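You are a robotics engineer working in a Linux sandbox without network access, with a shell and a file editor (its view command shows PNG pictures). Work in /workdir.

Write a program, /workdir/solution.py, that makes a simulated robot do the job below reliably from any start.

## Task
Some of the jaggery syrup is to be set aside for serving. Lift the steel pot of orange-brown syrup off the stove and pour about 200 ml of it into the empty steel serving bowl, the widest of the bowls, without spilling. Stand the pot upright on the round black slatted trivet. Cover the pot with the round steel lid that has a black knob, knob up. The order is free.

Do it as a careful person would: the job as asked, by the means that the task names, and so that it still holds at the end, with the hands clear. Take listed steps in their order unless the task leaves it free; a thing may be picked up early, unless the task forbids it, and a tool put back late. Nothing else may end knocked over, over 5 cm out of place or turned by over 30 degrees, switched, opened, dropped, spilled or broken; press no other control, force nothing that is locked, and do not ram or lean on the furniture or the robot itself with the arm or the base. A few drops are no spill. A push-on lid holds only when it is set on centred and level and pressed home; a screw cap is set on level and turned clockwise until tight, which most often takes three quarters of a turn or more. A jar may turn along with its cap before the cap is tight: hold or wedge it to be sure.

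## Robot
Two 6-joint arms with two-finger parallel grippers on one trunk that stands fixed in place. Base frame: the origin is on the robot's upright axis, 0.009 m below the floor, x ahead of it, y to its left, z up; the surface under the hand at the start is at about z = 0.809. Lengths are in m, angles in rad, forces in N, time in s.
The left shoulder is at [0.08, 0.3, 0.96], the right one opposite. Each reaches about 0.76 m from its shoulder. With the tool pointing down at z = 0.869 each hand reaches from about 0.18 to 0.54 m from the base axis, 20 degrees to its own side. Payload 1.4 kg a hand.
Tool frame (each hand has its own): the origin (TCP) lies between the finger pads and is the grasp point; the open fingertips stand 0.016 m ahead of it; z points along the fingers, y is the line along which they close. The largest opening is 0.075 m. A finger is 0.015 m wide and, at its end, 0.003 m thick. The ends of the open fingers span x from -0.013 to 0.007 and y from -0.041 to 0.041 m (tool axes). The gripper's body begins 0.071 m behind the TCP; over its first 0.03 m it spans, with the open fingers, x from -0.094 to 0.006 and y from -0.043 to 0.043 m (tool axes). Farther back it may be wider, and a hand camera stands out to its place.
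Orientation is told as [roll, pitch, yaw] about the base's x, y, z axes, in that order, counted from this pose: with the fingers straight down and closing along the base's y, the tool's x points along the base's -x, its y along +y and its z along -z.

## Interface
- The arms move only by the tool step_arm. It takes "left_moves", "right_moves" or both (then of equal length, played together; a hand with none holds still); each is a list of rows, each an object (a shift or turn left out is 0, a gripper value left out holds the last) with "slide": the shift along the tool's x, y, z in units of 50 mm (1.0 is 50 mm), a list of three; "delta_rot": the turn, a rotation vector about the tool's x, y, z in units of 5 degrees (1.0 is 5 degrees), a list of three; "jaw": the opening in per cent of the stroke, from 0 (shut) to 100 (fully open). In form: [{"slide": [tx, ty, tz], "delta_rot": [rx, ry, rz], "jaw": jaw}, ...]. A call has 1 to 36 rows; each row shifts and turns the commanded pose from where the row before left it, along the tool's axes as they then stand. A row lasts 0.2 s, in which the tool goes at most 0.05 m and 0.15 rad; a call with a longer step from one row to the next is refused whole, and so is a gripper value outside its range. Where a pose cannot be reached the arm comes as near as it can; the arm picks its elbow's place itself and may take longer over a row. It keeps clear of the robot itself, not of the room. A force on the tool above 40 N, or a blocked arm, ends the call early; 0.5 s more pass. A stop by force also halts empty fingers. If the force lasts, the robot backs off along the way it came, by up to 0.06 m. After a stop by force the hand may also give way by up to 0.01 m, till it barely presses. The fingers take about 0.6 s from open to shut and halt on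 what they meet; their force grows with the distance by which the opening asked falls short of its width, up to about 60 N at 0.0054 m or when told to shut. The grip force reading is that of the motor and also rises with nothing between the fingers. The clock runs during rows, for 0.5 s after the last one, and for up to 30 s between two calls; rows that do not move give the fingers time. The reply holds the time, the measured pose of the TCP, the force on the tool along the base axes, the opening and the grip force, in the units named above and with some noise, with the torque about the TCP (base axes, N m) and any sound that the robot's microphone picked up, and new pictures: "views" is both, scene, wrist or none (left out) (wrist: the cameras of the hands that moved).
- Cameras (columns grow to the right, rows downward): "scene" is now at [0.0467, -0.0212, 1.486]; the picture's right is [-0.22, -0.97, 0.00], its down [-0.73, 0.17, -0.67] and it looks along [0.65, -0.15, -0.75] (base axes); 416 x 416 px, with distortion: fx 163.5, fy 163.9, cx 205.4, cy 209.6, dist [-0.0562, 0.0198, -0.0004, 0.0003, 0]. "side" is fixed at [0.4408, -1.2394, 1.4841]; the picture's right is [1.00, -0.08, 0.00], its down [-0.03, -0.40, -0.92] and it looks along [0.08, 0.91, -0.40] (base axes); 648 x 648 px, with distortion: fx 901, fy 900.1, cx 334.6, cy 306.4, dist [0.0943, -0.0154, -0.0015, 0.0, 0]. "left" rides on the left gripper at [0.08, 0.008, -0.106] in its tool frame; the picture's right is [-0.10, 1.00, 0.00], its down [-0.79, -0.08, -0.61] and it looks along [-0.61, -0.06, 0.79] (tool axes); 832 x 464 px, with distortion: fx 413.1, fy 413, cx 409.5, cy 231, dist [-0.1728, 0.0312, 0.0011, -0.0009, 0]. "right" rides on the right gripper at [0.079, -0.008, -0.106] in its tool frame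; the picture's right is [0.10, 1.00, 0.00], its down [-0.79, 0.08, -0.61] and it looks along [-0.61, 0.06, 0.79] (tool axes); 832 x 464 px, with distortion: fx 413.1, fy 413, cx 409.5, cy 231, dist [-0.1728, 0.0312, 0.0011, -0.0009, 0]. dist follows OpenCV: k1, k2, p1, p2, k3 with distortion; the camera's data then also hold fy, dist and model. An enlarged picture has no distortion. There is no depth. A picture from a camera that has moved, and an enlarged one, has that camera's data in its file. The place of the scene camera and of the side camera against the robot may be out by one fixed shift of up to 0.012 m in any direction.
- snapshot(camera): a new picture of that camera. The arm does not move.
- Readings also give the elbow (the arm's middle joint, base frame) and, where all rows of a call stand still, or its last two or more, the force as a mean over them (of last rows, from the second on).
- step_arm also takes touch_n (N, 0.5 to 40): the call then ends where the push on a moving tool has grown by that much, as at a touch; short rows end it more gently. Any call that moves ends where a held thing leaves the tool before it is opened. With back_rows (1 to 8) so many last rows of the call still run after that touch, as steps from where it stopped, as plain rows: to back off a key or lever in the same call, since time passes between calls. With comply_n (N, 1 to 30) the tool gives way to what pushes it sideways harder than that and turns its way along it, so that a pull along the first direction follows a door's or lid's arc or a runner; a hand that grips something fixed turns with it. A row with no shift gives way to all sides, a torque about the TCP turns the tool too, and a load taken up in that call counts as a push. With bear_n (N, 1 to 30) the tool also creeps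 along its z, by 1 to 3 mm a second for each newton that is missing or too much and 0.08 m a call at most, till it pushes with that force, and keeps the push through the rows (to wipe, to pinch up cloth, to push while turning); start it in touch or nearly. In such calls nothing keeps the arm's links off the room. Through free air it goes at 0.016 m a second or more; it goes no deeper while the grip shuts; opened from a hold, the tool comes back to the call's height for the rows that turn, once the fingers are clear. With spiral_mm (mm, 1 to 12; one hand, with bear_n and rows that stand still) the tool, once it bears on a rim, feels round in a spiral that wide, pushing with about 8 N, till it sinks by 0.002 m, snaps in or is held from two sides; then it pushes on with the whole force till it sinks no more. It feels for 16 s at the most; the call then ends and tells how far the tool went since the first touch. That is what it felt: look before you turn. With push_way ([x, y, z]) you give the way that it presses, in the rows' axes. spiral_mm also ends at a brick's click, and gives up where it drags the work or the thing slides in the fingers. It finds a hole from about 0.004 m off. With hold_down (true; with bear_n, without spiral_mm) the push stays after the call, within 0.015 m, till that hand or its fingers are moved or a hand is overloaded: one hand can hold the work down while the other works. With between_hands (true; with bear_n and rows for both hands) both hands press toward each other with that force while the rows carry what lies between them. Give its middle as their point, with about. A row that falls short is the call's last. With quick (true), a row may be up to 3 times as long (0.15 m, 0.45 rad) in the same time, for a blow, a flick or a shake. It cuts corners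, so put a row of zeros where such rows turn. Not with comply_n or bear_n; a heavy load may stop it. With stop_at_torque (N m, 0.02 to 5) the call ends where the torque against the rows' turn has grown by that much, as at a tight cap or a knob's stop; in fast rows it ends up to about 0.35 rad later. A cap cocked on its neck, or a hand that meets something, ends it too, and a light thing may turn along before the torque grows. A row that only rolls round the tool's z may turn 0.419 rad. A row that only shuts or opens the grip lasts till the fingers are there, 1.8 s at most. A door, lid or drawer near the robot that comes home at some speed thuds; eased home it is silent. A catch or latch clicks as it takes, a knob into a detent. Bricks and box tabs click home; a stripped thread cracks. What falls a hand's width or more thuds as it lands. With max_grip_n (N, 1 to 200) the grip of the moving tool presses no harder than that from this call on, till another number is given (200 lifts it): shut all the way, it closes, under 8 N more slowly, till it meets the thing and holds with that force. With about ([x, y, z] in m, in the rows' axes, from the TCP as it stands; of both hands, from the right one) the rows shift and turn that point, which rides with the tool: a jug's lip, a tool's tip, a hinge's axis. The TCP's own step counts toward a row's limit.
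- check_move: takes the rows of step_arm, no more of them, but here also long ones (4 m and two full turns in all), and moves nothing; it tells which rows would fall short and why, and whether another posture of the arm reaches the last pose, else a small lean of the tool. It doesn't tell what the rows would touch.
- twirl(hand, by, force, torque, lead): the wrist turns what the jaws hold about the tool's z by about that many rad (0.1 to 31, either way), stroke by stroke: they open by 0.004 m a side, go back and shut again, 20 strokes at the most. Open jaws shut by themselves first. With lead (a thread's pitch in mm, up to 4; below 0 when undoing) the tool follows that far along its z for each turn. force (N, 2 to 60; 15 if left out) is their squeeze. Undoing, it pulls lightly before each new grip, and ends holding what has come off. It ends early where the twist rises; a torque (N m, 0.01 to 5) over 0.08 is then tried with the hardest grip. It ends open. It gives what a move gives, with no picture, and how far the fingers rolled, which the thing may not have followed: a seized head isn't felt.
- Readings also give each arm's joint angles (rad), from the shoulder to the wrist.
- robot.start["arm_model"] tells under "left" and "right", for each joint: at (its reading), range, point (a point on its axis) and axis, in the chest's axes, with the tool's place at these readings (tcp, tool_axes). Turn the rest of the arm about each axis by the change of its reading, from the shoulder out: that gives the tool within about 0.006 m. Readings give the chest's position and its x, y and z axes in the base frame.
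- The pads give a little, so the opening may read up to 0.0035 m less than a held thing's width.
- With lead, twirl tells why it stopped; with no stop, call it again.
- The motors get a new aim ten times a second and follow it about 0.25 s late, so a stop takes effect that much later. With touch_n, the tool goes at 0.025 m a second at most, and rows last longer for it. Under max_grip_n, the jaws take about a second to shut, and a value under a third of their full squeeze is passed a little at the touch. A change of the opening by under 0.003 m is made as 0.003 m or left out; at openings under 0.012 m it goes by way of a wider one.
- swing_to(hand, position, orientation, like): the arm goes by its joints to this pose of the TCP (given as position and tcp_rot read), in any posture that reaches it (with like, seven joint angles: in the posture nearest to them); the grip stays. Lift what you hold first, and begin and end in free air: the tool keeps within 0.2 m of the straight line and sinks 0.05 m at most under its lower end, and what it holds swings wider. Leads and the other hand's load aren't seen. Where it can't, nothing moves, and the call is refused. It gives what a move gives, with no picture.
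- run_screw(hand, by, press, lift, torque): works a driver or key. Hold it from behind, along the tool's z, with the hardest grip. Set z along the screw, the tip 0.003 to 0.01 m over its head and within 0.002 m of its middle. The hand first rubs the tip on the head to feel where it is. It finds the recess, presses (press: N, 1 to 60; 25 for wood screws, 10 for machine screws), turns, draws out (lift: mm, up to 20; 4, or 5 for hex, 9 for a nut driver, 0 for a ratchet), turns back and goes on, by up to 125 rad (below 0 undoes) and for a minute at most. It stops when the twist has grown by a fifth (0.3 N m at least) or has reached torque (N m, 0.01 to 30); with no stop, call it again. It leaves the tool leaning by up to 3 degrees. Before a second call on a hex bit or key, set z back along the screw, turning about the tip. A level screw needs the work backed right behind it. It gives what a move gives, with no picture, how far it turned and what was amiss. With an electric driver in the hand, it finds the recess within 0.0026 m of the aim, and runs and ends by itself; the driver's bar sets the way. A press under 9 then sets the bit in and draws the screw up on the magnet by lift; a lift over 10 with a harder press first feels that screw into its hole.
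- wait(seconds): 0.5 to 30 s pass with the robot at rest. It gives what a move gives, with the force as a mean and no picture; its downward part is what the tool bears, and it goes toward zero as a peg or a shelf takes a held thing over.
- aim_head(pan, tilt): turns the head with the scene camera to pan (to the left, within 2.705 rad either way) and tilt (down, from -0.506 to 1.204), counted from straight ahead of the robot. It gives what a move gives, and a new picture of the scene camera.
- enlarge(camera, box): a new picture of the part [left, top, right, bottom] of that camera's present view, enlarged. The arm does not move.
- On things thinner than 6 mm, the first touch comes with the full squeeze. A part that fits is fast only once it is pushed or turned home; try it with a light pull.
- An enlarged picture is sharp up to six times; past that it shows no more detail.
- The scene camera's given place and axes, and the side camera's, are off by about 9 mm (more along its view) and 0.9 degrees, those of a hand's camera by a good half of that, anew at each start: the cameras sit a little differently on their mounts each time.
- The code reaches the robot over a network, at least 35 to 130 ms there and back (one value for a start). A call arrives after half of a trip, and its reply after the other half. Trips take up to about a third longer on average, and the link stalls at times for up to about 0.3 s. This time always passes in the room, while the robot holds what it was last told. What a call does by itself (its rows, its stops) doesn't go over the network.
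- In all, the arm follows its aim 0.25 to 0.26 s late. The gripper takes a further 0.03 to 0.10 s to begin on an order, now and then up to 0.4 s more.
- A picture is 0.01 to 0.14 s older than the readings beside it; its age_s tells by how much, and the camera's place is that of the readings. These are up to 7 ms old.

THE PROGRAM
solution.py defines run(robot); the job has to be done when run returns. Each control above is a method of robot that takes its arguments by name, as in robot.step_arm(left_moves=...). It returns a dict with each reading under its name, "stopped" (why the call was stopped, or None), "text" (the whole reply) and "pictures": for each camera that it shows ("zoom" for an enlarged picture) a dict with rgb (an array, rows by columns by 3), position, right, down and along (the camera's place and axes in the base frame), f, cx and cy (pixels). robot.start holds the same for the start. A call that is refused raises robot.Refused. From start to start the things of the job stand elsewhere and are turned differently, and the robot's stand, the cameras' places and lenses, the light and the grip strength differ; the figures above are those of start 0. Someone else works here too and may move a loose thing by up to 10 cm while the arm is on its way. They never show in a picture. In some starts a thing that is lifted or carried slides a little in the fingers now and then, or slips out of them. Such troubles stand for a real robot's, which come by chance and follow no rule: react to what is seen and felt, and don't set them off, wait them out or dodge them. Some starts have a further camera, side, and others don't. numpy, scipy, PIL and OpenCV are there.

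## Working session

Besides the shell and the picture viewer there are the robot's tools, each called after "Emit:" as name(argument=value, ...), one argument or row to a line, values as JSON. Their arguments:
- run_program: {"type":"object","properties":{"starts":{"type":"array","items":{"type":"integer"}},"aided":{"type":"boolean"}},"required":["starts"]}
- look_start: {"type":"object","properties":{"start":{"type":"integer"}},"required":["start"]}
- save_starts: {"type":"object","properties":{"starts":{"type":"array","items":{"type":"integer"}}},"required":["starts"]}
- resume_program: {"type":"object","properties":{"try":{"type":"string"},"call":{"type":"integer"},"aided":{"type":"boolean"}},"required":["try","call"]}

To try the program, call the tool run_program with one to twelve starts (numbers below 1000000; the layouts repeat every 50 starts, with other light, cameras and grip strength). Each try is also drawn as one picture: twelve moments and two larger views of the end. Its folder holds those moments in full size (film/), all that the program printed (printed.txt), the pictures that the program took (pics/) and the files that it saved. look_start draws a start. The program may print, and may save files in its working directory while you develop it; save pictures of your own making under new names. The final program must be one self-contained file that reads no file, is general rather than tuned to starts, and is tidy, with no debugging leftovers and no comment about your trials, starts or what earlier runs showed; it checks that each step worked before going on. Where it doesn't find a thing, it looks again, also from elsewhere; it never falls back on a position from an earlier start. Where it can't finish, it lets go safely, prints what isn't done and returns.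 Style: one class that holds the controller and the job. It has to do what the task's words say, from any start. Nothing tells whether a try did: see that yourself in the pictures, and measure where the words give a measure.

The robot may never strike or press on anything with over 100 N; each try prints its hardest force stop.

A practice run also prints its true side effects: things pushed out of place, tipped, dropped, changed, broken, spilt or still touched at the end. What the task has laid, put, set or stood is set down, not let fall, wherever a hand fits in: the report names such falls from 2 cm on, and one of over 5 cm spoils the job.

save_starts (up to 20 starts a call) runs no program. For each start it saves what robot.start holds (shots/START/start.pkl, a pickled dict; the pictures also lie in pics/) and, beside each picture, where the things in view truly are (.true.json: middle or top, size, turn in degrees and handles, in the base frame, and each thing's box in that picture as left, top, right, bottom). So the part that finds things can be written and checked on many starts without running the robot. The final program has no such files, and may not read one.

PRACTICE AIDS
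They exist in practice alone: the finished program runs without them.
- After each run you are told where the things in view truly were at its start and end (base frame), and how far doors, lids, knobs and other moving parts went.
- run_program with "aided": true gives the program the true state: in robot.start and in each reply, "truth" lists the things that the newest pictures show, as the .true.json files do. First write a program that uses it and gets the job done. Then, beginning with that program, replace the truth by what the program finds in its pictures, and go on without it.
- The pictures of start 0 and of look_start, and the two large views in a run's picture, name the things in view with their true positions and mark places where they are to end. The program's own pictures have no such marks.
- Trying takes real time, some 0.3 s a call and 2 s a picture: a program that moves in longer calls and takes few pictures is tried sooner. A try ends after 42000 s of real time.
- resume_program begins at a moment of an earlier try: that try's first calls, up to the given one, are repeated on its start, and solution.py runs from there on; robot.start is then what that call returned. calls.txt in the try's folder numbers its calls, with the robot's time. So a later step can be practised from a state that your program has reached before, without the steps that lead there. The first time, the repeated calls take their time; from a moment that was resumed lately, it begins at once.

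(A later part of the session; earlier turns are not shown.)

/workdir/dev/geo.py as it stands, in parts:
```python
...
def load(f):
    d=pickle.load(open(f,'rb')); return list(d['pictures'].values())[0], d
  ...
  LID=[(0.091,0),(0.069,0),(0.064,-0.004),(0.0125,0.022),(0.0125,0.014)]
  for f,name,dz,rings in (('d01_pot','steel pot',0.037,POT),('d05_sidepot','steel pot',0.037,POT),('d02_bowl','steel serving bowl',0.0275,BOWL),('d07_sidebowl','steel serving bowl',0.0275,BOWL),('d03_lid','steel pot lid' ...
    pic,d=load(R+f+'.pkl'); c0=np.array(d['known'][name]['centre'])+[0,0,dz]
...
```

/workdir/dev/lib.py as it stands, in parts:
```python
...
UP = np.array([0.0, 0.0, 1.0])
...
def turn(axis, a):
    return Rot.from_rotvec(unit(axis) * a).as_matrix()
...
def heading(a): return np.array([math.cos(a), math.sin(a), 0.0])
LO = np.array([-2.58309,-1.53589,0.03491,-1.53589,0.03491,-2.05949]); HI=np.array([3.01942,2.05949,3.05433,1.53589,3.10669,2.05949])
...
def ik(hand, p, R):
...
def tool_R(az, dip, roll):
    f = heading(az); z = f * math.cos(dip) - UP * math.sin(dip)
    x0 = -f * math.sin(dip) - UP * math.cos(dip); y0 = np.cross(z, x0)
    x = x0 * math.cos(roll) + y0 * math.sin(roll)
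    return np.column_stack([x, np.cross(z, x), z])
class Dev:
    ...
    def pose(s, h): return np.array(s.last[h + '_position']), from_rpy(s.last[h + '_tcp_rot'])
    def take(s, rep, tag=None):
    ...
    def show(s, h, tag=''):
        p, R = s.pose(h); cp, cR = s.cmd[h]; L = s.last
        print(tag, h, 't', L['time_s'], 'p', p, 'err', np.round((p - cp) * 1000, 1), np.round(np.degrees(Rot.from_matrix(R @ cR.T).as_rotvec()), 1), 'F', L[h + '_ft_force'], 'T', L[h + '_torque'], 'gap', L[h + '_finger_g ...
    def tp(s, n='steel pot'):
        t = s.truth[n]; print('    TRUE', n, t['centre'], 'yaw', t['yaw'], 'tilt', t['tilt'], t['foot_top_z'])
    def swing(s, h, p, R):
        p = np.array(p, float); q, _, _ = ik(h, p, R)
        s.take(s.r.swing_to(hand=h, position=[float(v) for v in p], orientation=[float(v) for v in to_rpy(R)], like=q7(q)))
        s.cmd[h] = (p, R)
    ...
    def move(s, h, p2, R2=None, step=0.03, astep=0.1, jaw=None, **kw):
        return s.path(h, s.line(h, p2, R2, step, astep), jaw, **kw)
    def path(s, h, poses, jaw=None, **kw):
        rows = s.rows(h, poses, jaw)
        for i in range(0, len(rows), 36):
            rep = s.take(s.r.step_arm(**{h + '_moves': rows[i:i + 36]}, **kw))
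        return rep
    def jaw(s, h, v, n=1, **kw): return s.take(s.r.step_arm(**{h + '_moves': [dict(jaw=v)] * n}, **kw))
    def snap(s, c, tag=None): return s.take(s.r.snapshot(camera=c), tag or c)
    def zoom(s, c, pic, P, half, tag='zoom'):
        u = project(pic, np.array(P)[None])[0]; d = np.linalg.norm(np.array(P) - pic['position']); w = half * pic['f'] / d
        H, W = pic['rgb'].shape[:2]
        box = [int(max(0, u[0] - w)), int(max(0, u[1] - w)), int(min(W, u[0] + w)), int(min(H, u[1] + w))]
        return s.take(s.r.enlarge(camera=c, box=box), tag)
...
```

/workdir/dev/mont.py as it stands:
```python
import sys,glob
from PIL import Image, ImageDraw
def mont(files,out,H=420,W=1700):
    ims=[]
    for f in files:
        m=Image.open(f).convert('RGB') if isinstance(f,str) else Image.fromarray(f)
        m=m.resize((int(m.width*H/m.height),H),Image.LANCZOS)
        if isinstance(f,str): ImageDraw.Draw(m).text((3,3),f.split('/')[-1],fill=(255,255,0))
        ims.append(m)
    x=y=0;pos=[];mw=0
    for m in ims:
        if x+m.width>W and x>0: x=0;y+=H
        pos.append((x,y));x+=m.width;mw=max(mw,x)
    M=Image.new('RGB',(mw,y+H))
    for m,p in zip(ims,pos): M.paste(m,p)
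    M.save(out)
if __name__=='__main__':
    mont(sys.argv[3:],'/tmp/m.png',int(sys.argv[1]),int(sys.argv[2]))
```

View /tmp/m.png

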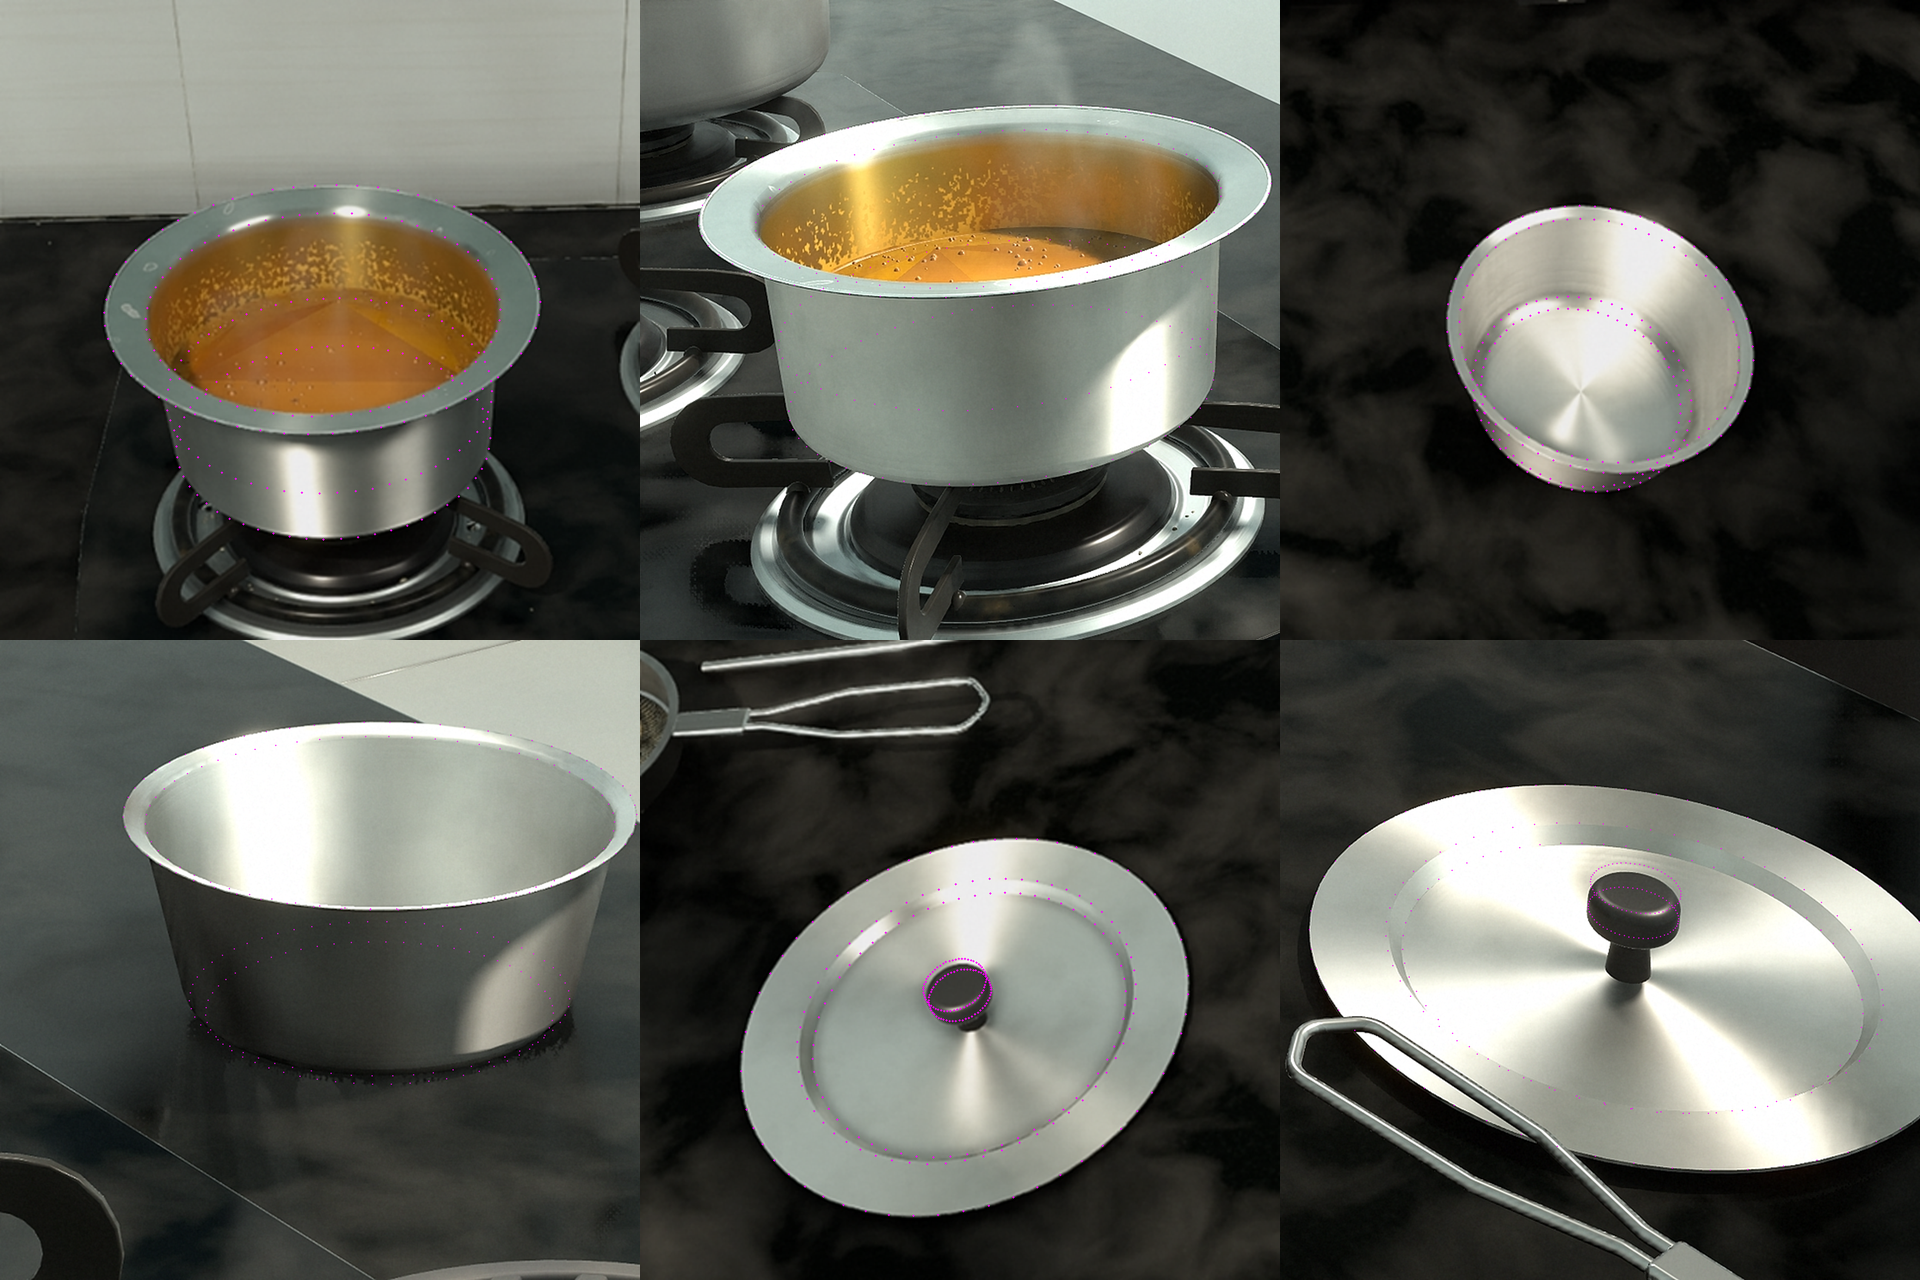

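```bash
cd /workdir/dev; cat > lay.py <<'E'
import json, numpy as np
def layout(s):
    T={}
    for c in ['scene','side','left','right']:
        for t in json.load(open(f'/workdir/shots/{s}/pics/000_{c}.true.json'))['things']: T.setdefault(t['name'],t)
    return T
E
cat > plan.py <<'E'
from lib import *
from lay import layout
rad=math.radians
def tool(c,Rp,roll): return c+Rp@np.array([-0.089,0,-0.001]), Rp@tool_R(0,rad(10),roll)
def ok(h,p,R):
    q,m,_=ik(h,p,R)
    W=p-0.1666*R[:,2]-0.0437*R[:,0]; s=1 if h=='right' else -1
    return min(np.degrees(min((q-LO).min(),(HI-q).min()))-10, np.degrees(q[3]-LO[3])-18, m*2000, 72-abs(np.degrees(q[4])-90), (math.hypot(W[0]-.06,W[1]+.3*s)-0.14)*500)
for s in range(30):
    T=layout(s); pot=np.array(T['steel pot']['centre'])+[0,0,.037]; b=np.array(T['steel serving bowl']['centre'])+[0,0,.0275]; t=np.array(T['trivet']['centre'])+[0,0,.0075]
    line=f'{s:2d} '
    for roll in (rad(90),rad(-90)):
        best=max((ik('right',*tool(pot+[0,0,.03],turn(UP,rad(a)),roll))[1],a) for a in range(0,60,2))
        line+=f'| reach {best[0]*1000:3.0f}@{best[1]} '
        for phi in (0,45,90,-45,-90):
            good=[]
            for beta in range(-170,181,10):
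                m=1e9
                for tilt in (0,25,50):
                    Rt=turn(heading(rad(beta+90)),rad(tilt)); c=b+[0,0,0.085-tilt*.0006]-Rt@heading(rad(beta))*0.09-heading(rad(beta))*0.005
                    m=min(m,ok('right',*tool(c,Rt@turn(UP,rad(beta-phi)),roll)))
                    if m<0: break
                if m>0: good.append(beta)
            line+=f'{phi}:{(good[0],good[-1]) if good else "-"} '.replace(', ','..')
        good=[a for a in range(-60,150,5) if ok('right',*tool(t+[0,0,.074],turn(UP,rad(a)),roll))>0]
        line+=f'set {(good[0],good[-1]) if good else "-"} '
    d=t-b; print(line,'bowl',round(math.degrees(math.atan2(d[1],d[0]))),round(np.linalg.norm(d[:2]),2))
E
python3 plan.py
```

```text
 0 | reach 117@6 0:- 45:(50..60) 90:(80..110) -45:- -90:- set (-15, 65) | reach 117@24 0:(-30..-30) 45:- 90:- -45:(-70..-70) -90:(-130..-100) set (-20, -5)  bowl 86 0.24
 1 | reach 107@8 0:- 45:- 90:- -45:- -90:- set (-10, 70) | reach 107@28 0:- 45:- 90:- -45:- -90:(-100..-100) set (-15, 65)  bowl 58 0.22
 2 | reach  31@18 0:- 45:(80..80) 90:(120..140) -45:- -90:- set (0, 85) | reach  31@38 0:- 45:- 90:- -45:(-40..-40) -90:(-100..-80) set (-10, 80)  bowl 65 0.25
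 3 | reach  77@14 0:- 45:- 90:(120..120) -45:- -90:- set (70, 75) | reach  77@34 0:- 45:- 90:- -45:- -90:(-100..-100) set (0, 10)  bowl 94 0.19
 4 | reach  90@12 0:- 45:- 90:(120..120) -45:- -90:- set (75, 85) | reach  90@30 0:- 45:- 90:- -45:- -90:(-100..-100) set (5, 15)  bowl 92 0.3
 5 | reach 110@10 0:- 45:(50..60) 90:(90..120) -45:(-20..-20) -90:- set (-5, 75) | reach 110@30 0:- 45:- 90:- -45:(-70..-60) -90:(-130..-100) set (-15, 70)  bowl 85 0.32
 6 | reach 115@12 0:- 45:- 90:(120..120) -45:- -90:- set (60, 70) | reach 115@30 0:- 45:- 90:- -45:- -90:(-100..-100) set (-10, 0)  bowl 74 0.18
 7 | reach  88@16 0:(30..30) 45:(70..80) 90:(110..130) -45:- -90:- set (60, 80) | reach  88@34 0:(-10..-10) 45:- 90:- -45:(-60..-50) -90:(-110..-90) set (-10, 10)  bowl 94 0.23
 8 | reach 125@6 0:- 45:- 90:(100..100) -45:- -90:- set (55, 65) | reach 125@26 0:- 45:- 90:- -45:- -90:(-120..-120) set (-10, 0)  bowl 82 0.3
 9 | reach  91@10 0:- 45:- 90:(120..130) -45:- -90:- set (70, 80) | reach  91@30 0:- 45:- 90:- -45:- -90:(-100..-90) set (0, 15)  bowl 95 0.2
10 | reach  78@12 0:- 45:- 90:(110..120) -45:- -90:- set (65, 80) | reach  78@32 0:- 45:- 90:- -45:(-50..-50) -90:(-110..-100) set (-5, 75)  bowl 90 0.25
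11 | reach  86@4 0:- 45:- 90:(110..110) -45:- -90:- set (55, 65) | reach  86@24 0:- 45:- 90:- -45:- -90:(-110..-110) set (-10, 0)  bowl 80 0.21
12 | reach  58@18 0:- 45:(80..80) 90:(120..140) -45:- -90:- set (10, 90) | reach  58@36 0:- 45:- 90:- -45:(-40..-40) -90:(-90..-80) set (0, 80)  bowl 93 0.22
13 | reach  70@20 0:- 45:- 90:- -45:- -90:- set (10, 90) | reach  70@40 0:- 45:- 90:- -45:- -90:(-90..-90) set (5, 85)  bowl 85 0.28
14 | reach  94@10 0:(20..30) 45:(50..70) 90:(50..130) -45:(-20..-10) -90:- set (-10, 70) | reach  94@28 0:(-20..-20) 45:(10..20) 90:- -45:(-70..-50) -90:(-120..-90) set (-15, 65)  bowl 101 0.23
15 | reach 154@8 0:(20..20) 45:(60..60) 90:(100..120) -45:- -90:- set (60, 60) | reach 153@26 0:- 45:- 90:- -45:(-70..-60) -90:(-120..-100) set -  bowl 124 0.23
16 | reach  93@14 0:- 45:(80..80) 90:(110..130) -45:- -90:- set (0, 80) | reach  93@34 0:- 45:- 90:- -45:(-50..-50) -90:(-100..-80) set (-5, 75)  bowl 89 0.2
17 | reach 118@12 0:- 45:- 90:- -45:- -90:- set (75, 80) | reach 118@30 0:- 45:- 90:- -45:- -90:- set (10, 15)  bowl 92 0.25
18 | reach  16@18 0:- 45:- 90:(120..130) -45:- -90:- set (0, 80) | reach  16@38 0:- 45:- 90:- -45:- -90:(-100..-90) set (-5, 75)  bowl 82 0.2
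19 | reach  34@18 0:(20..30) 45:(50..80) 90:(50..130) -45:(-20..-10) -90:- set (-5, 80) | reach  34@36 0:(-30..-20) 45:(10..20) 90:- -45:(-70..-50) -90:(-130..-50) set (-15, 75)  bowl 94 0.31
20 | reach 169@16 0:- 45:- 90:- -45:- -90:- set (80, 80) | reach 169@34 0:(-10..-10) 45:- 90:- -45:- -90:- set (20, 20)  bowl 107 0.23
21 | reach  99@12 0:(10..10) 45:(50..60) 90:(90..110) -45:- -90:- set (65, 65) | reach  99@30 0:(-30..-30) 45:- 90:- -45:(-80..-70) -90:(-130..-110) set (5, 5)  bowl 116 0.33
22 | reach  86@6 0:(20..20) 45:(60..70) 90:(100..120) -45:- -90:- set (60, 65) | reach  86@26 0:(-20..-20) 45:- 90:- -45:(-70..-60) -90:(-120..-100) set (-10, -5)  bowl 106 0.22
23 | reach  66@20 0:- 45:- 90:(120..130) -45:- -90:- set (85, 90) | reach  66@38 0:- 45:- 90:- -45:(-50..-50) -90:(-100..-90) set (15, 20)  bowl 115 0.3
24 | reach 127@8 0:- 45:- 90:(110..110) -45:- -90:- set (55, 60) | reach 127@28 0:- 45:- 90:- -45:- -90:(-110..-110) set (-10, -5)  bowl 83 0.21
25 | reach  96@16 0:- 45:(80..80) 90:(110..140) -45:- -90:- set (5, 85) | reach  96@36 0:- 45:- 90:- -45:(-40..-40) -90:(-100..-80) set (-5, 75)  bowl 88 0.21
26 | reach  71@12 0:- 45:(70..80) 90:(100..130) -45:(0..0) -90:- set (0, 80) | reach  71@32 0:(-10..-10) 45:- 90:- -45:(-50..-40) -90:(-110..-80) set (-10, 70)  bowl 97 0.2
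27 | reach 106@16 0:- 45:- 90:(110..110) -45:- -90:- set (0, 85) | reach 106@34 0:- 45:- 90:- -45:- -90:(-110..-100) set (-5, 75)  bowl 77 0.32
28 | reach  89@10 0:- 45:(50..60) 90:(90..110) -45:- -90:- set (-15, 65) | reach  89@28 0:- 45:- 90:- -45:(-70..-70) -90:(-130..-100) set (-20, 60)  bowl 77 0.26
29 | reach 100@12 0:- 45:- 90:(110..110) -45:- -90:- set (60, 65) | reach 100@32 0:- 45:- 90:- -45:- -90:(-110..-110) set (-10, 0)  bowl 80 0.22
```

```bash
cd /workdir/dev; cat > plan.py <<'E'
from lib import *
from lay import layout
rad=np.radians
def vik(hand,p,R):
    s = 1 if hand == 'right' else -1
    z=R[...,2]; x=R[...,0]
    W = p - 0.1666 * z - 0.0437 * x - np.array([0.06, -0.3 * s, 0.96])
    az=np.arctan2(W[...,1],W[...,0]); f=np.stack([np.cos(az),np.sin(az),0*az],-1); l=np.cross(UP,f)
    side=np.arcsin((z*l).sum(-1)); dip=np.arctan2(-z[...,2],(z*f).sum(-1))
    rw=np.hypot(W[...,0],W[...,1]); r=rw-0.02-0.0739*np.cos(dip); h=W[...,2]+0.0739*np.sin(dip)
    a,b=0.264,0.2523; d=np.hypot(r,h); dd=np.clip(d,0.02,a+b-1e-6)
    e1=np.arctan2(h,r)+np.arccos((a*a+dd*dd-b*b)/(2*a*dd)); e2=np.arctan2(h,r)-np.arccos((b*b+dd*dd-a*a)/(2*b*dd))
    q2=np.pi/2-e1; q3=1.811-e2-q2; q4=np.pi/2+dip-q2-q3
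    x0=-f*np.sin(dip)[...,None]-UP*np.cos(dip)[...,None]; y0=np.cross(z,x0)
    roll=np.arctan2((x*y0).sum(-1),(x*x0).sum(-1))
    return np.stack([s*az,q2,q3,q4,np.pi/2-s*side,s*roll],-1),a+b-d,rw
def ok(h,c,Rp,roll):
    q,m,rw=vik(h,c+Rp@np.array([-0.089,0,-0.001]),Rp@tool_R(0,rad(10),roll))
    return np.min([np.degrees(np.minimum(q-LO,HI-q).min(-1))-5,np.degrees(q[...,3]-LO[3])-15,m*1000,75-abs(np.degrees(q[...,4])-90),(rw-0.14)*500],0)
Z=lambda a: Rot.from_rotvec(a[:,None]*UP).as_matrix()
H=lambda a: np.stack([np.cos(a),np.sin(a),0*a],-1)
for s in range(30):
    T=layout(s); pot=np.array(T['steel pot']['centre'])+[0,0,.037]; b=np.array(T['steel serving bowl']['centre'])+[0,0,.0275]; t=np.array(T['trivet']['centre'])+[0,0,.0075]
    line=f'{s:2d} '
    for h,roll in (('right',rad(90)),('left',rad(90))):
        a=rad(np.arange(-180,180,2.))
        m=ok(h,pot+[0,0,.03],Z(a),roll); line+=f'| {h} pick {m.max():3.0f} '
        for phi in (0,30,60,90,120):
            m=1e9
            for tilt in (15,30,48):
                Rt=Rot.from_rotvec(H(a+np.pi/2)*rad(tilt)).as_matrix(); c=b+[0,0,0.085-tilt*.0006]-np.einsum('nij,nj->ni',Rt,H(a))*0.09-H(a)*0.005
                m=np.minimum(m,ok(h,c,Rt@Z(a-rad(phi)),roll))
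            line+=f'{phi}:{m.max():3.0f}@{np.degrees(a[m.argmax()]):4.0f} '
        m=ok(h,t+[0,0,.074],Z(a),roll); line+=f'set {m.max():3.0f}@{np.degrees(a[m.argmax()]):4.0f} '
    print(line)
E
python3 plan.py
```

```text
 0 | right pick  32 0: 21@  10 30: 22@  38 60: 22@  66 90: 21@ 100 120:-41@ 136 set  15@  54 | left pick  24 0:-77@ -66 30:-58@ -30 60: 15@  -2 90: 41@  36 120: 20@  62 set  24@ -12 
 1 | right pick  32 0: 11@  36 30:  9@  78 60:  6@  86 90:  6@ 118 120:-69@ 148 set  16@  60 | left pick  27 0: 25@ -60 30: 40@ -22 60: 44@  12 90: 34@  50 120:  9@ 100 set  21@  -8 
 2 | right pick  24 0: 17@  38 30: 18@  66 60: 18@  96 90: 16@ 130 120:-49@ 162 set  24@  68 | left pick  31 0: 28@ -44 30: 40@  -8 60: 41@  22 90: 30@  60 120: -1@ 120 set  17@   8 
 3 | right pick  29 0: 11@  50 30: 12@  58 60: 12@  88 90:  9@ 124 120:-63@ 154 set  10@  72 | left pick  30 0: 29@ -52 30: 44@ -14 60: 41@  18 90: 31@  56 120:  5@ 108 set  12@ -10 
 4 | right pick  31 0: 11@  44 30: 11@  52 60: 10@  82 90:  8@ 118 120:-65@ 148 set  13@  78 | left pick  28 0: 26@ -56 30: 42@ -18 60: 43@  16 90: 34@  52 120: 10@  98 set   9@  -4 
 5 | right pick  32 0: 19@  14 30: 21@  40 60: 22@  70 90: 20@ 104 120:-43@ 140 set  17@  64 | left pick  29 0:-60@ -66 30:-41@ -28 60: 32@  -2 90: 41@  40 120: 19@  66 set  19@  -4 
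 6 | right pick  32 0: 11@  44 30: 10@  56 60:  9@  86 90:  8@ 120 120:-66@ 150 set  11@  64 | left pick  30 0: 27@ -56 30: 42@ -18 60: 42@  16 90: 32@  54 120:  7@ 102 set  17@ -10 
 7 | right pick  30 0: 20@  30 30: 22@  56 60: 23@  86 90: 20@ 120 120:-41@ 156 set  16@  68 | left pick  32 0: 19@ -56 30: 37@ -16 60: 46@  22 90: 37@  58 120: 13@  98 set  15@  -2 
 8 | right pick  32 0: 11@   6 30: 12@  30 60: 12@  60 90: 10@  96 120:-60@ 126 set  11@  60 | left pick  26 0:-60@ -72 30:-40@ -36 60: 33@  -8 90: 42@  34 120: 20@  62 set  19@ -12 
 9 | right pick  30 0: 14@  34 30: 17@  60 60: 16@  90 90: 14@ 126 120:-52@ 158 set  13@  74 | left pick  27 0: 28@ -50 30: 43@ -10 60: 42@  20 90: 32@  58 120:  4@ 112 set  12@  -6 
10 | right pick  29 0: 13@  26 30: 16@  50 60: 15@  80 90: 13@ 116 120:-54@ 148 set  14@  70 | left pick  28 0: 21@ -60 30: 37@ -22 60: 46@  16 90: 37@  52 120: 12@  96 set  14@  -6 
11 | right pick  30 0: 11@  28 30: 10@  44 60:  8@  74 90:  8@ 108 120:-65@ 138 set  10@  60 | left pick   3 0:  2@ -70 30: 21@ -32 60: 46@  12 90: 40@  46 120: 15@  84 set  20@ -14 
12 | right pick  27 0: 17@  40 30: 19@  66 60: 19@  96 90: 16@ 132 120:-47@ 164 set  16@  78 | left pick  32 0: 28@ -44 30: 40@  -6 60: 41@  22 90: 30@  60 120: -3@ 122 set  11@   0 
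13 | right pick  29 0: 11@  44 30:  9@  86 60:  6@  94 90:  6@ 126 120:-68@ 156 set  15@  78 | left pick  32 0: 29@ -54 30: 42@ -14 60: 41@  14 90: 31@  54 120: -1@ 110 set  10@  -2 
14 | right pick  31 0: 25@  20 30: 27@  48 60: 29@  76 90: 24@ 110 120:-30@ 150 set  16@  60 | left pick  27 0:-56@ -60 30:-37@ -24 60: 37@   4 90: 42@  48 120: 19@  76 set  21@  -8 
15 | right pick  32 0: 20@  18 30: 20@  46 60: 22@  74 90: 20@ 108 120:-43@ 144 set   5@  58 | left pick  29 0:-38@ -64 30:-18@ -28 60: 44@  14 90: 43@  48 120: 18@  76 set  16@ -20 
16 | right pick  31 0: 19@  32 30: 21@  60 60: 21@  90 90: 19@ 124 120:-44@ 158 set  16@  70 | left pick  31 0: 25@ -52 30: 40@ -14 60: 44@  20 90: 34@  58 120: 10@ 110 set  15@  -2 
17 | right pick  32 0:  2@  30 30:  9@  68 60:  4@ 112 90:  3@ 114 120:-79@ 146 set  10@  76 | left pick  30 0: 25@ -62 30: 40@ -24 60: 44@  10 90: 34@  48 120:  7@ 100 set  10@ -14 
18 | right pick  16 0: 17@  32 30: 18@  60 60: 18@  90 90: 15@ 124 120:-50@ 158 set  15@  68 | left pick  30 0: 27@ -50 30: 43@ -12 60: 42@  20 90: 32@  58 120:  9@ 110 set  15@  -2 
19 | right pick  25 0: 26@  20 30: 30@  48 60: 32@  76 90: 25@ 112 120:-26@ 152 set  22@  64 | left pick  30 0:-63@ -58 30:-44@ -22 60: 29@   6 90: 42@  48 120: 20@  74 set  20@   2 
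20 | right pick  32 0: 12@  38 30: 10@  80 60:  4@ 120 90:  3@ 122 120:-78@ 152 set   5@  80 | left pick  32 0: 30@ -54 30: 43@ -18 60: 41@  14 90: 30@  52 120:  3@ 104 set   7@ -20 
21 | right pick  31 0: 21@  10 30: 23@  38 60: 25@  66 90: 20@ 102 120:-39@ 138 set   5@  66 | left pick  29 0:-90@ -66 30:-71@ -28 60: -0@  -2 90: 39@  30 120: 20@  52 set  12@ -18 
22 | right pick  30 0: 21@  18 30: 24@  46 60: 25@  74 90: 20@ 110 120:-38@ 146 set  11@  60 | left pick  23 0:-46@ -62 30:-26@ -26 60: 41@  10 90: 42@  48 120: 18@  74 set  19@ -12 
23 | right pick  28 0: 17@  32 30: 18@  60 60: 18@  88 90: 16@ 124 120:-49@ 158 set  11@  86 | left pick  32 0: 27@ -50 30: 42@ -12 60: 42@  22 90: 33@  58 120:  8@ 106 set   4@ -10 
24 | right pick  32 0: 11@  28 30: 10@  42 60:  9@  72 90:  9@ 106 120:-62@ 136 set  10@  58 | left pick  28 0:-14@ -70 30:  6@ -32 60: 46@  12 90: 42@  44 120: 17@  80 set  19@ -16 
25 | right pick  31 0: 19@  36 30: 20@  64 60: 20@  92 90: 18@ 126 120:-45@ 162 set  18@  72 | left pick  32 0: 28@ -48 30: 42@ -10 60: 42@  22 90: 32@  60 120:  4@ 114 set  14@   0 
26 | right pick  29 0: 22@  32 30: 24@  58 60: 24@  88 90: 23@ 120 120:-37@ 156 set  16@  66 | left pick  28 0: 19@ -54 30: 35@ -14 60: 46@  22 90: 37@  58 120: 14@ 104 set  17@  -4 
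27 | right pick  32 0: 11@  24 30: 12@  48 60: 12@  78 90: 10@ 114 120:-59@ 144 set  19@  70 | left pick  32 0: 17@ -64 30: 34@ -24 60: 46@  14 90: 38@  50 120: 13@  92 set  15@   0 
28 | right pick  30 0: 19@  12 30: 21@  40 60: 20@  70 90: 18@ 102 120:-44@ 138 set  17@  56 | left pick  26 0:-58@ -66 30:-39@ -30 60: 34@  -2 90: 42@  42 120: 20@  68 set  24@  -8 
29 | right pick  32 0: 11@  30 30:  9@  72 60:  8@  76 90:  7@ 108 120:-66@ 140 set  11@  60 | left pick  30 0:  7@ -70 30: 27@ -32 60: 46@  12 90: 39@  46 120: 15@  86 set  18@ -12 
```

```bash
cd /workdir/dev; cat >> lib.py <<'E'
def chain(hand, q):
    s = 1 if hand == 'right' else -1
    f = heading(s * q[0]); l = np.cross(UP, f); ray = lambda e: f * math.cos(e) + UP * math.sin(e)
    o1 = np.array([0.06, -0.3 * s, 0.96]); o2 = o1 + 0.02 * f; o3 = o2 + 0.264 * ray(math.pi/2 - q[1])
    o4 = o3 + 0.2523 * ray(1.811 - q[1] - q[2]); dip = q[1] + q[2] + q[3] - math.pi/2
    W = o4 + 0.0739 * ray(-dip); side = s * (math.pi/2 - q[4])
    z = ray(-dip) * math.cos(side) + l * math.sin(side); x0 = ray(-dip - math.pi/2)
    x = x0 * math.cos(q[5]) + np.cross(z, x0) * math.sin(s * q[5])
    return W + 0.1666 * z + 0.0437 * x, np.column_stack([x, np.cross(z, x), z]), np.array([o1, o2, o3, o4, W, W]), np.array([s * UP, l, l, l, s * x0, s * z])
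K = np.array([80, 80, 80, 10, 10, 10.])
def lever(hand, q, com):
    p, R, o, ax = chain(hand, q); return (np.cross(p + R @ com - o, UP) * ax).sum(1)
E
cat > e3.py <<'E'
def run(robot):
    np.set_printoptions(precision=4, suppress=True, linewidth=200)
    rad = math.radians
    D = Dev(robot); T = D.truth
    pot = np.array(T['steel pot']['centre']); bowl = np.array(T['steel serving bowl']['centre']) + [0, 0, 0.0275]
    side = robot.start['pictures']['side']
    h = 'left'
    D.move(h, [0.36, 0.3, 0.98]); D.move('right', [0.36, -0.3, 0.98])
    D.move('right', [0.16, -0.6, 1.03], tool_R(-1.25, 1.2, 0))
    sc = D.take(robot.aim_head(pan=0.0, tilt=0.85), 'head')['pictures']['scene']
    D.zoom('scene', sc, pot, 0.14, 'pot'); D.zoom('scene', sc, bowl, 0.1, 'bowl')
    az = math.atan2(pot[1] - 0.3, pot[0] - 0.06); top = pot + [0, 0, 0.030]
    G = tool_R(0, rad(10), math.pi / 2); g0 = np.array([-0.089, 0, 0]); com = G.T @ (np.array([0, 0, -0.05]) - g0)
    R = turn(UP, az) @ G
    g = top - heading(az) * 0.089
    D.swing(h, g - R[:, 2] * 0.12, R)
    D.move(h, g - R[:, 2] * 0.04, jaw=40)
    D.move(h, g + R[:, 2] * 0.008, step=0.008); D.show(h, 'at')
    D.jaw(h, 0, 2); D.show(h, 'shut'); D.snap(h); D.tp()
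    S = dict(c=D.cmd[h][0] + heading(az) * 0.089, az=az, tilt=0.0, w=0.0)
    def go(n, **kw):
        poses = []; A = dict(S)
        for k in range(1, n + 1):
            u = (1 - math.cos(math.pi * k / n)) / 2
            for key, v in kw.items(): S[key] = A[key] + (v - A[key]) * u
            Rp = turn(heading(S['az']), -S['tilt']) @ turn(UP, S['az'])
            q = ik(h, S['c'] + Rp @ g0, Rp @ G)[0]
            poses.append(chain(h, q + S['w'] * lever(h, q, com) / K)[:2])
        D.path(h, poses + poses[-1:])
        qm = ik(h, *D.pose(h))[0]; qc = ik(h, *D.cmd[h])[0]
        print('go t', D.last['time_s'], 'tilt', round(math.degrees(S['tilt']), 1), 'mid', S['c'] - Rp[:, 2] * 0.037, 'qerr', np.round(np.degrees(qm - q), 1), 'W', np.round(((qc - qm) * K / (lever(h, qm, com) + 1e-9))[[1, 2, 3, 5]], 1), 'F', D.last[h + '_ft_force'], D.last[h + '_finger_gap'], [l for l in D.last['text'].split('\n') if 'sound' in l or 'heard' in l])
    go(12, w=6.0, c=S['c'] + [0, 0, 0.05]); D.snap(h); D.tp()
    go(8, c=S['c'] + [0, 0, 0.05]); D.snap(h); D.tp()
    go(8, c=S['c'] - [0, 0, 0.05]); D.snap(h); D.tp()
    az2 = math.atan2(bowl[1] - 0.3, bowl[0] - 0.06); out = heading(az2 + math.pi / 2)
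    def centre(t): return bowl + [0, 0, 0.095 - 0.035 * t] - 0.01 * out - 0.09 * (out * math.cos(t) - UP * math.sin(t))
    go(12, c=S['c'] - heading(az) * 0.1)
    c = centre(0); c[2] = S['c'][2]
    go(25, c=c, az=az2); D.snap(h); D.tp()
    go(15, c=centre(rad(20)), tilt=rad(20)); D.snap(h); D.tp()
    for t in range(26, 50, 2):
        go(4, c=centre(rad(t)), tilt=rad(t)); D.take(robot.wait(seconds=1.5))
        D.zoom('scene', sc, bowl, 0.11, 'pour'); D.tp()
        D.zoom('side', side, bowl + [0, 0, 0.04], 0.13, 'spour')
    for k in range(2):
        D.take(robot.wait(seconds=6)); D.zoom('scene', sc, bowl, 0.11, 'pour'); D.zoom('side', side, bowl + [0, 0, 0.04], 0.13, 'spour'); D.tp()
    go(8, c=centre(rad(20)), tilt=rad(20)); D.snap(h); D.tp()
    go(8, c=centre(0) + [0, 0, 0.03] - 0.05 * out, tilt=0); D.zoom('scene', sc, bowl, 0.11, 'pour'); D.tp()
E
cat lib.py e3.py > ../solution.py; python3 -c "
from lib import *
for h in ('left','right'):
  q=np.array([.3,.6,1.4,.2,1.2,.7]); p,R,o,ax=chain(h,q); print(ik(h,p,R)[0]-q)
  J=np.array([(chain(h,q+1e-6*e)[0][2]-p[2])/1e-6 for e in np.eye(6)]); print(J-lever(h,q,np.zeros(3)))"
```

```text
[-1.11022302e-16 -1.11022302e-16 -2.22044605e-16  6.10622664e-16
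 -2.22044605e-16 -2.22044605e-16]
[ 0.00000000e+00 -7.42371586e-09  1.01588245e-07  7.79740190e-08
  4.27225541e-08  1.04642887e-08]
[-1.11022302e-16 -1.11022302e-16 -2.22044605e-16  6.10622664e-16
 -2.22044605e-16 -2.22044605e-16]
[ 0.00000000e+00 -7.42371586e-09  1.01588245e-07  7.79740190e-08
  4.27225541e-08  1.04642887e-08]
```

Emit:
run_program(
  starts=[2],
  aided=true,
)

```text
start 2: the program ran to its end; ended at 101 s after 80 calls; force stops 0; side effects: syrup pot is still touched; picture: runs/006_start2/film.png
truly, at the start (base frame, m): steel pot middle [0.781, 0.081, 0.987], turned -87.0 degrees; steel serving bowl middle [0.441, -0.152, 0.832], turned -23.0 degrees; trivet middle [0.545, 0.074, 0.812], turned -144.0 degrees; steel pot lid middle [0.48, 0.284, 0.818], turned -87.0 degrees; right burner knob middle [0.654, -0.317, 0.86], turned to 0.0 degrees (shut 0.0, open 170.0); wire strainer middle [0.604, 0.434, 0.829], turned -84.0 degrees; rear burner knob middle [0.644, -0.152, 0.86], turned to 0.0 degrees (shut 0.0, open 170.0); pot tongs middle [0.711, 0.344, 0.81], turned -79.0 degrees; tongs arm middle [0.73, 0.333, 0.812], turned to 9.0 degrees (shut 0.0, open 32.0); left burner knob middle [0.635, 0.012, 0.86], turned to 0.0 degrees (shut 0.0, open 170.0); pan support middle [0.806, -0.368, 0.929], turned -87.0 degrees; burner head middle [0.806, -0.368, 0.922], turned -87.0 degrees; pressure cooker middle [0.786, -0.429, 1.008], turned -109.0 degrees; burner head middle [0.781, 0.081, 0.922], turned -87.0 degrees; pan support middle [0.782, 0.079, 0.929], turned -87.0 degrees; small steel bowl middle [0.805, 0.468, 0.824], turned -87.0 degrees
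truly, at the end (base frame, m): steel pot middle [0.328, -0.246, 0.96], turned -122.0 degrees; steel serving bowl middle [0.444, -0.151, 0.832], turned -23.0 degrees; trivet middle [0.545, 0.074, 0.812], turned -144.0 degrees; steel pot lid middle [0.48, 0.284, 0.818], turned -87.0 degrees; rear burner knob middle [0.644, -0.152, 0.86], turned to 0.0 degrees (shut 0.0, open 170.0); right burner knob middle [0.654, -0.317, 0.86], turned to 0.0 degrees (shut 0.0, open 170.0); left burner knob middle [0.635, 0.012, 0.86], turned to 0.0 degrees (shut 0.0, open 170.0)
truly, parts that move: right burner knob turns from 0 (shut) to 170 (open) degrees: 0 at the start, 0 to 0 on the way, 0 at the end; rear burner knob turns from 0 (shut) to 170 (open) degrees: 0 at the start, 0 to 0 on the way, 0 at the end; tongs arm turns from 0 (shut) to 32 (open) degrees: 9 at the start, 9 to 9 on the way, 9 at the end; left burner knob turns from 0 (shut) to 170 (open) degrees: 0 at the start, 0 to 0 on the way, 0 at the end
6   -0.2203  0.9513] qerr [ 0.3  1.7  0.3  3.2 -0.8  0.8] W [10.4  7.   8.  13.7] F [1.4, -4.2, -10.0] 0.0026 []
    TRUE steel pot [0.347, -0.216, 0.908] yaw -119.0 tilt 28 [0.817, 0.999]
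go t 52.5 tilt 34.0 mid [ 0.3605 -0.2199  0.9534] qerr [ 0.4  2.   0.2  3.5 -0.7  1. ] W [11.   6.7  8.2 16.8] F [1.8, -5.1, -11.4] 0.0026 []
    TRUE steel pot [0.347, -0.216, 0.907] yaw -118.0 tilt 30 [0.813, 1.002]
go t 56.4 tilt 36.0 mid [ 0.3611 -0.2194  0.9555] qerr [ 0.3  2.   0.2  3.3 -0.7  0.8] W [11.1  6.7  8.1 15.6] F [1.8, -6.6, -10.8] 0.0026 []
    TRUE steel pot [0.349, -0.215, 0.91] yaw -118.0 tilt 32 [0.813, 1.007]
go t 60.3 tilt 38.0 mid [ 0.3617 -0.2188  0.9575] qerr [ 0.3  1.7  0.1  2.9 -0.3  0.8] W [10.3  6.4  7.8 17.4] F [0.8, -4.7, -8.9] 0.0026 []
    TRUE steel pot [0.351, -0.215, 0.917] yaw -117.0 tilt 34 [0.818, 1.016]
go t 64.3 tilt 40.0 mid [ 0.3625 -0.2182  0.9596] qerr [ 0.3  1.3 -0.   2.5 -0.2  0.8] W [ 9.3  6.1  7.5 19. ] F [1.8, -4.1, -8.0] 0.0026 []
    TRUE steel pot [0.353, -0.217, 0.927] yaw -117.0 tilt 36 [0.826, 1.028]
go t 68.2 tilt 42.0 mid [ 0.3633 -0.2175  0.9616] qerr [ 0.5  1.3 -0.1  1.9  0.1  0.4] W [ 9.1  5.8  7.1 12.7] F [1.8, -3.5, -7.9] 0.0026 []
    TRUE steel pot [0.355, -0.217, 0.934] yaw -117.0 tilt 38 [0.831, 1.036]
go t 72.2 tilt 44.0 mid [ 0.3642 -0.2167  0.9635] qerr [ 0.5  1.1 -0.3  0.9  0.4  0.4] W [ 8.7  5.4  6.5 15.7] F [1.4, -3.6, -8.9] 0.0026 []
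    TRUE steel pot [0.357, -0.218, 0.944] yaw -117.0 tilt 40 [0.84, 1.048]
go t 76.1 tilt 46.0 mid [ 0.3652 -0.2159  0.9654] qerr [ 0.4  0.8 -0.3  0.9  0.1  0.1] W [ 8.   5.2  6.5 10.2] F [1.6, -5.3, -7.5] 0.0026 []
    TRUE steel pot [0.359, -0.218, 0.95] yaw -116.0 tilt 42 [0.845, 1.055]
go t 80.1 tilt 48.0 mid [ 0.3663 -0.215   0.9673] qerr [ 0.4  0.9 -0.5 -0.   0.3  0.4] W [ 8.2  4.7  6.  29.8] F [0.5, -3.9, -6.3] 0.0026 []
    TRUE steel pot [0.361, -0.219, 0.957] yaw -116.0 tilt 44 [0.85, 1.064]
    TRUE steel pot [0.361, -0.219, 0.957] yaw -116.0 tilt 44 [0.85, 1.064]
    TRUE steel pot [0.362, -0.219, 0.957] yaw -116.0 tilt 44 [0.85, 1.064]
go t 98.5 tilt 20.0 mid [ 0.359  -0.2211  0.9383] qerr [-0.2 -1.   0.5 -0.6 -0.3  1. ] W [ 3.6  7.4  5.6 12.3] F [-0.4, 4.0, -3.8] 0.0026 []
    TRUE steel pot [0.359, -0.218, 0.945] yaw -121.0 tilt 17 [0.874, 1.015]
go t 101.0 tilt 0.0 mid [ 0.3263 -0.2487  0.9475] qerr [-0.3 -0.8  0.4 -1.7 -0.3  0.5] W [4.  7.2 4.8 8.2] F [0.0, 5.6, -4.6] 0.0026 []
    TRUE steel pot [0.328, -0.246, 0.96] yaw -122.0 tilt 2 [0.918, 1.002]
```

```bash
cd /workdir; sed -n 2,19p runs/006_start2/printed.txt; cd dev; python3 - <<'E'
from geo import *
import glob
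fs=sorted(glob.glob('../runs/006_start2/d*_pour.pkl')); ss=sorted(glob.glob('../runs/006_start2/d*_spour.pkl'))
mont([load(f)[0]['rgb'] for f in fs[2:12]+fs[13:]]+[load(f)[0]['rgb'] for f in (ss[5],ss[7],ss[11])],'/tmp/m.png',380,1900)
E
```

```text
shut left t 13.5 p [0.7021 0.104  1.0199] err [-1.3 -0.6  4.3] [-2.3 -0.3  0.5] F [-4.3, 1.6, 0.1] T [-0.38, 0.24, 0.14] gap 0.0026 51.9 q [ 0.384  0.757  1.426 -0.454  1.662 -1.52 ] dq [ 0.2 -0.4  0.3 -0.7  0.3  2.1]
    TRUE steel pot [0.784, 0.079, 0.988] yaw -88.0 tilt 1 [0.949, 1.027]
go t 16.9 tilt 0.0 mid [0.7885 0.0787 1.0286] qerr [ 0.1  1.9  0.8 -0.2 -0.1  0.7] W [9.6 8.2 6.  9.1] F [-1.8, 1.0, -9.9] 0.0026 []
    TRUE steel pot [0.784, 0.078, 0.993] yaw -89.0 tilt 6 [0.943, 1.043]
go t 19.4 tilt 0.0 mid [0.7885 0.0787 1.0786] qerr [ 0.1  2.8  1.8  3.  -0.2  0.7] W [11.4 10.6  8.   9.3] F [-2.0, 0.3, -12.4] 0.0026 []
    TRUE steel pot [0.779, 0.08, 1.003] yaw -90.0 tilt 11 [0.943, 1.063]
go t 21.9 tilt 0.0 mid [0.7885 0.0787 1.0286] qerr [ 0.1  1.2 -0.2  3.1 -0.1  0.7] W [8.3 5.5 7.9 9.2] F [5.1, -2.2, -5.7] 0.0026 []
    TRUE steel pot [0.781, 0.079, 0.994] yaw -90.0 tilt 7 [0.941, 1.047]
go t 25.2 tilt 0.0 mid [0.6929 0.1078 1.0286] qerr [-0.2  1.8  0.   2.5 -1.   0.7] W [10.   6.2  7.5  9.2] F [6.9, -2.3, -8.2] 0.0026 []
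go t 31.0 tilt 0.0 mid [ 0.3645 -0.2165  1.0286] qerr [-0.1  0.1  1.6  3.5 -1.3  0.7] W [ 6.3 10.6  8.3  8.8] F [-2.0, 6.6, -9.1] 0.0026 []
    TRUE steel pot [0.358, -0.207, 0.994] yaw -123.0 tilt 9 [0.938, 1.05]
go t 35.0 tilt 20.0 mid [ 0.359  -0.2211  0.9383] qerr [ 0.2  0.   0.1  4.2 -0.9  0.7] W [ 6.2  6.5  8.6 10.2] F [-0.9, 0.2, -5.1] 0.0026 []
    TRUE steel pot [0.348, -0.216, 0.912] yaw -122.0 tilt 16 [0.84, 0.983]
go t 36.7 tilt 26.0 mid [ 0.3591 -0.221   0.9448] qerr [ 0.3  1.4 -0.   2.3 -0.6 -0.1] W [9.6 6.  7.5 5.5] F [1.3, -6.5, -10.3] 0.0026 []
    TRUE steel pot [0.349, -0.22, 0.914] yaw -121.0 tilt 21 [0.834, 0.994]
go t 40.7 tilt 28.0 mid [ 0.3593 -0.2209  0.947 ] qerr [ 0.4  1.8  0.   2.4 -0.7  0.9] W [10.5  6.3  7.5 13.1] F [1.3, -5.3, -11.3] 0.0026 []
    TRUE steel pot [0.347, -0.22, 0.91] yaw -120.0 tilt 24 [0.825, 0.995]
go t 44.6 tilt 30.0 mid [ 0.3596 -0.2206  0.9491] qerr [ 0.4  2.   0.1  2.5 -0.8  0.7] W [10.8  6.6  7.6 11.8] F [1.3, -5.0, -10.7] 0.0026 []
```

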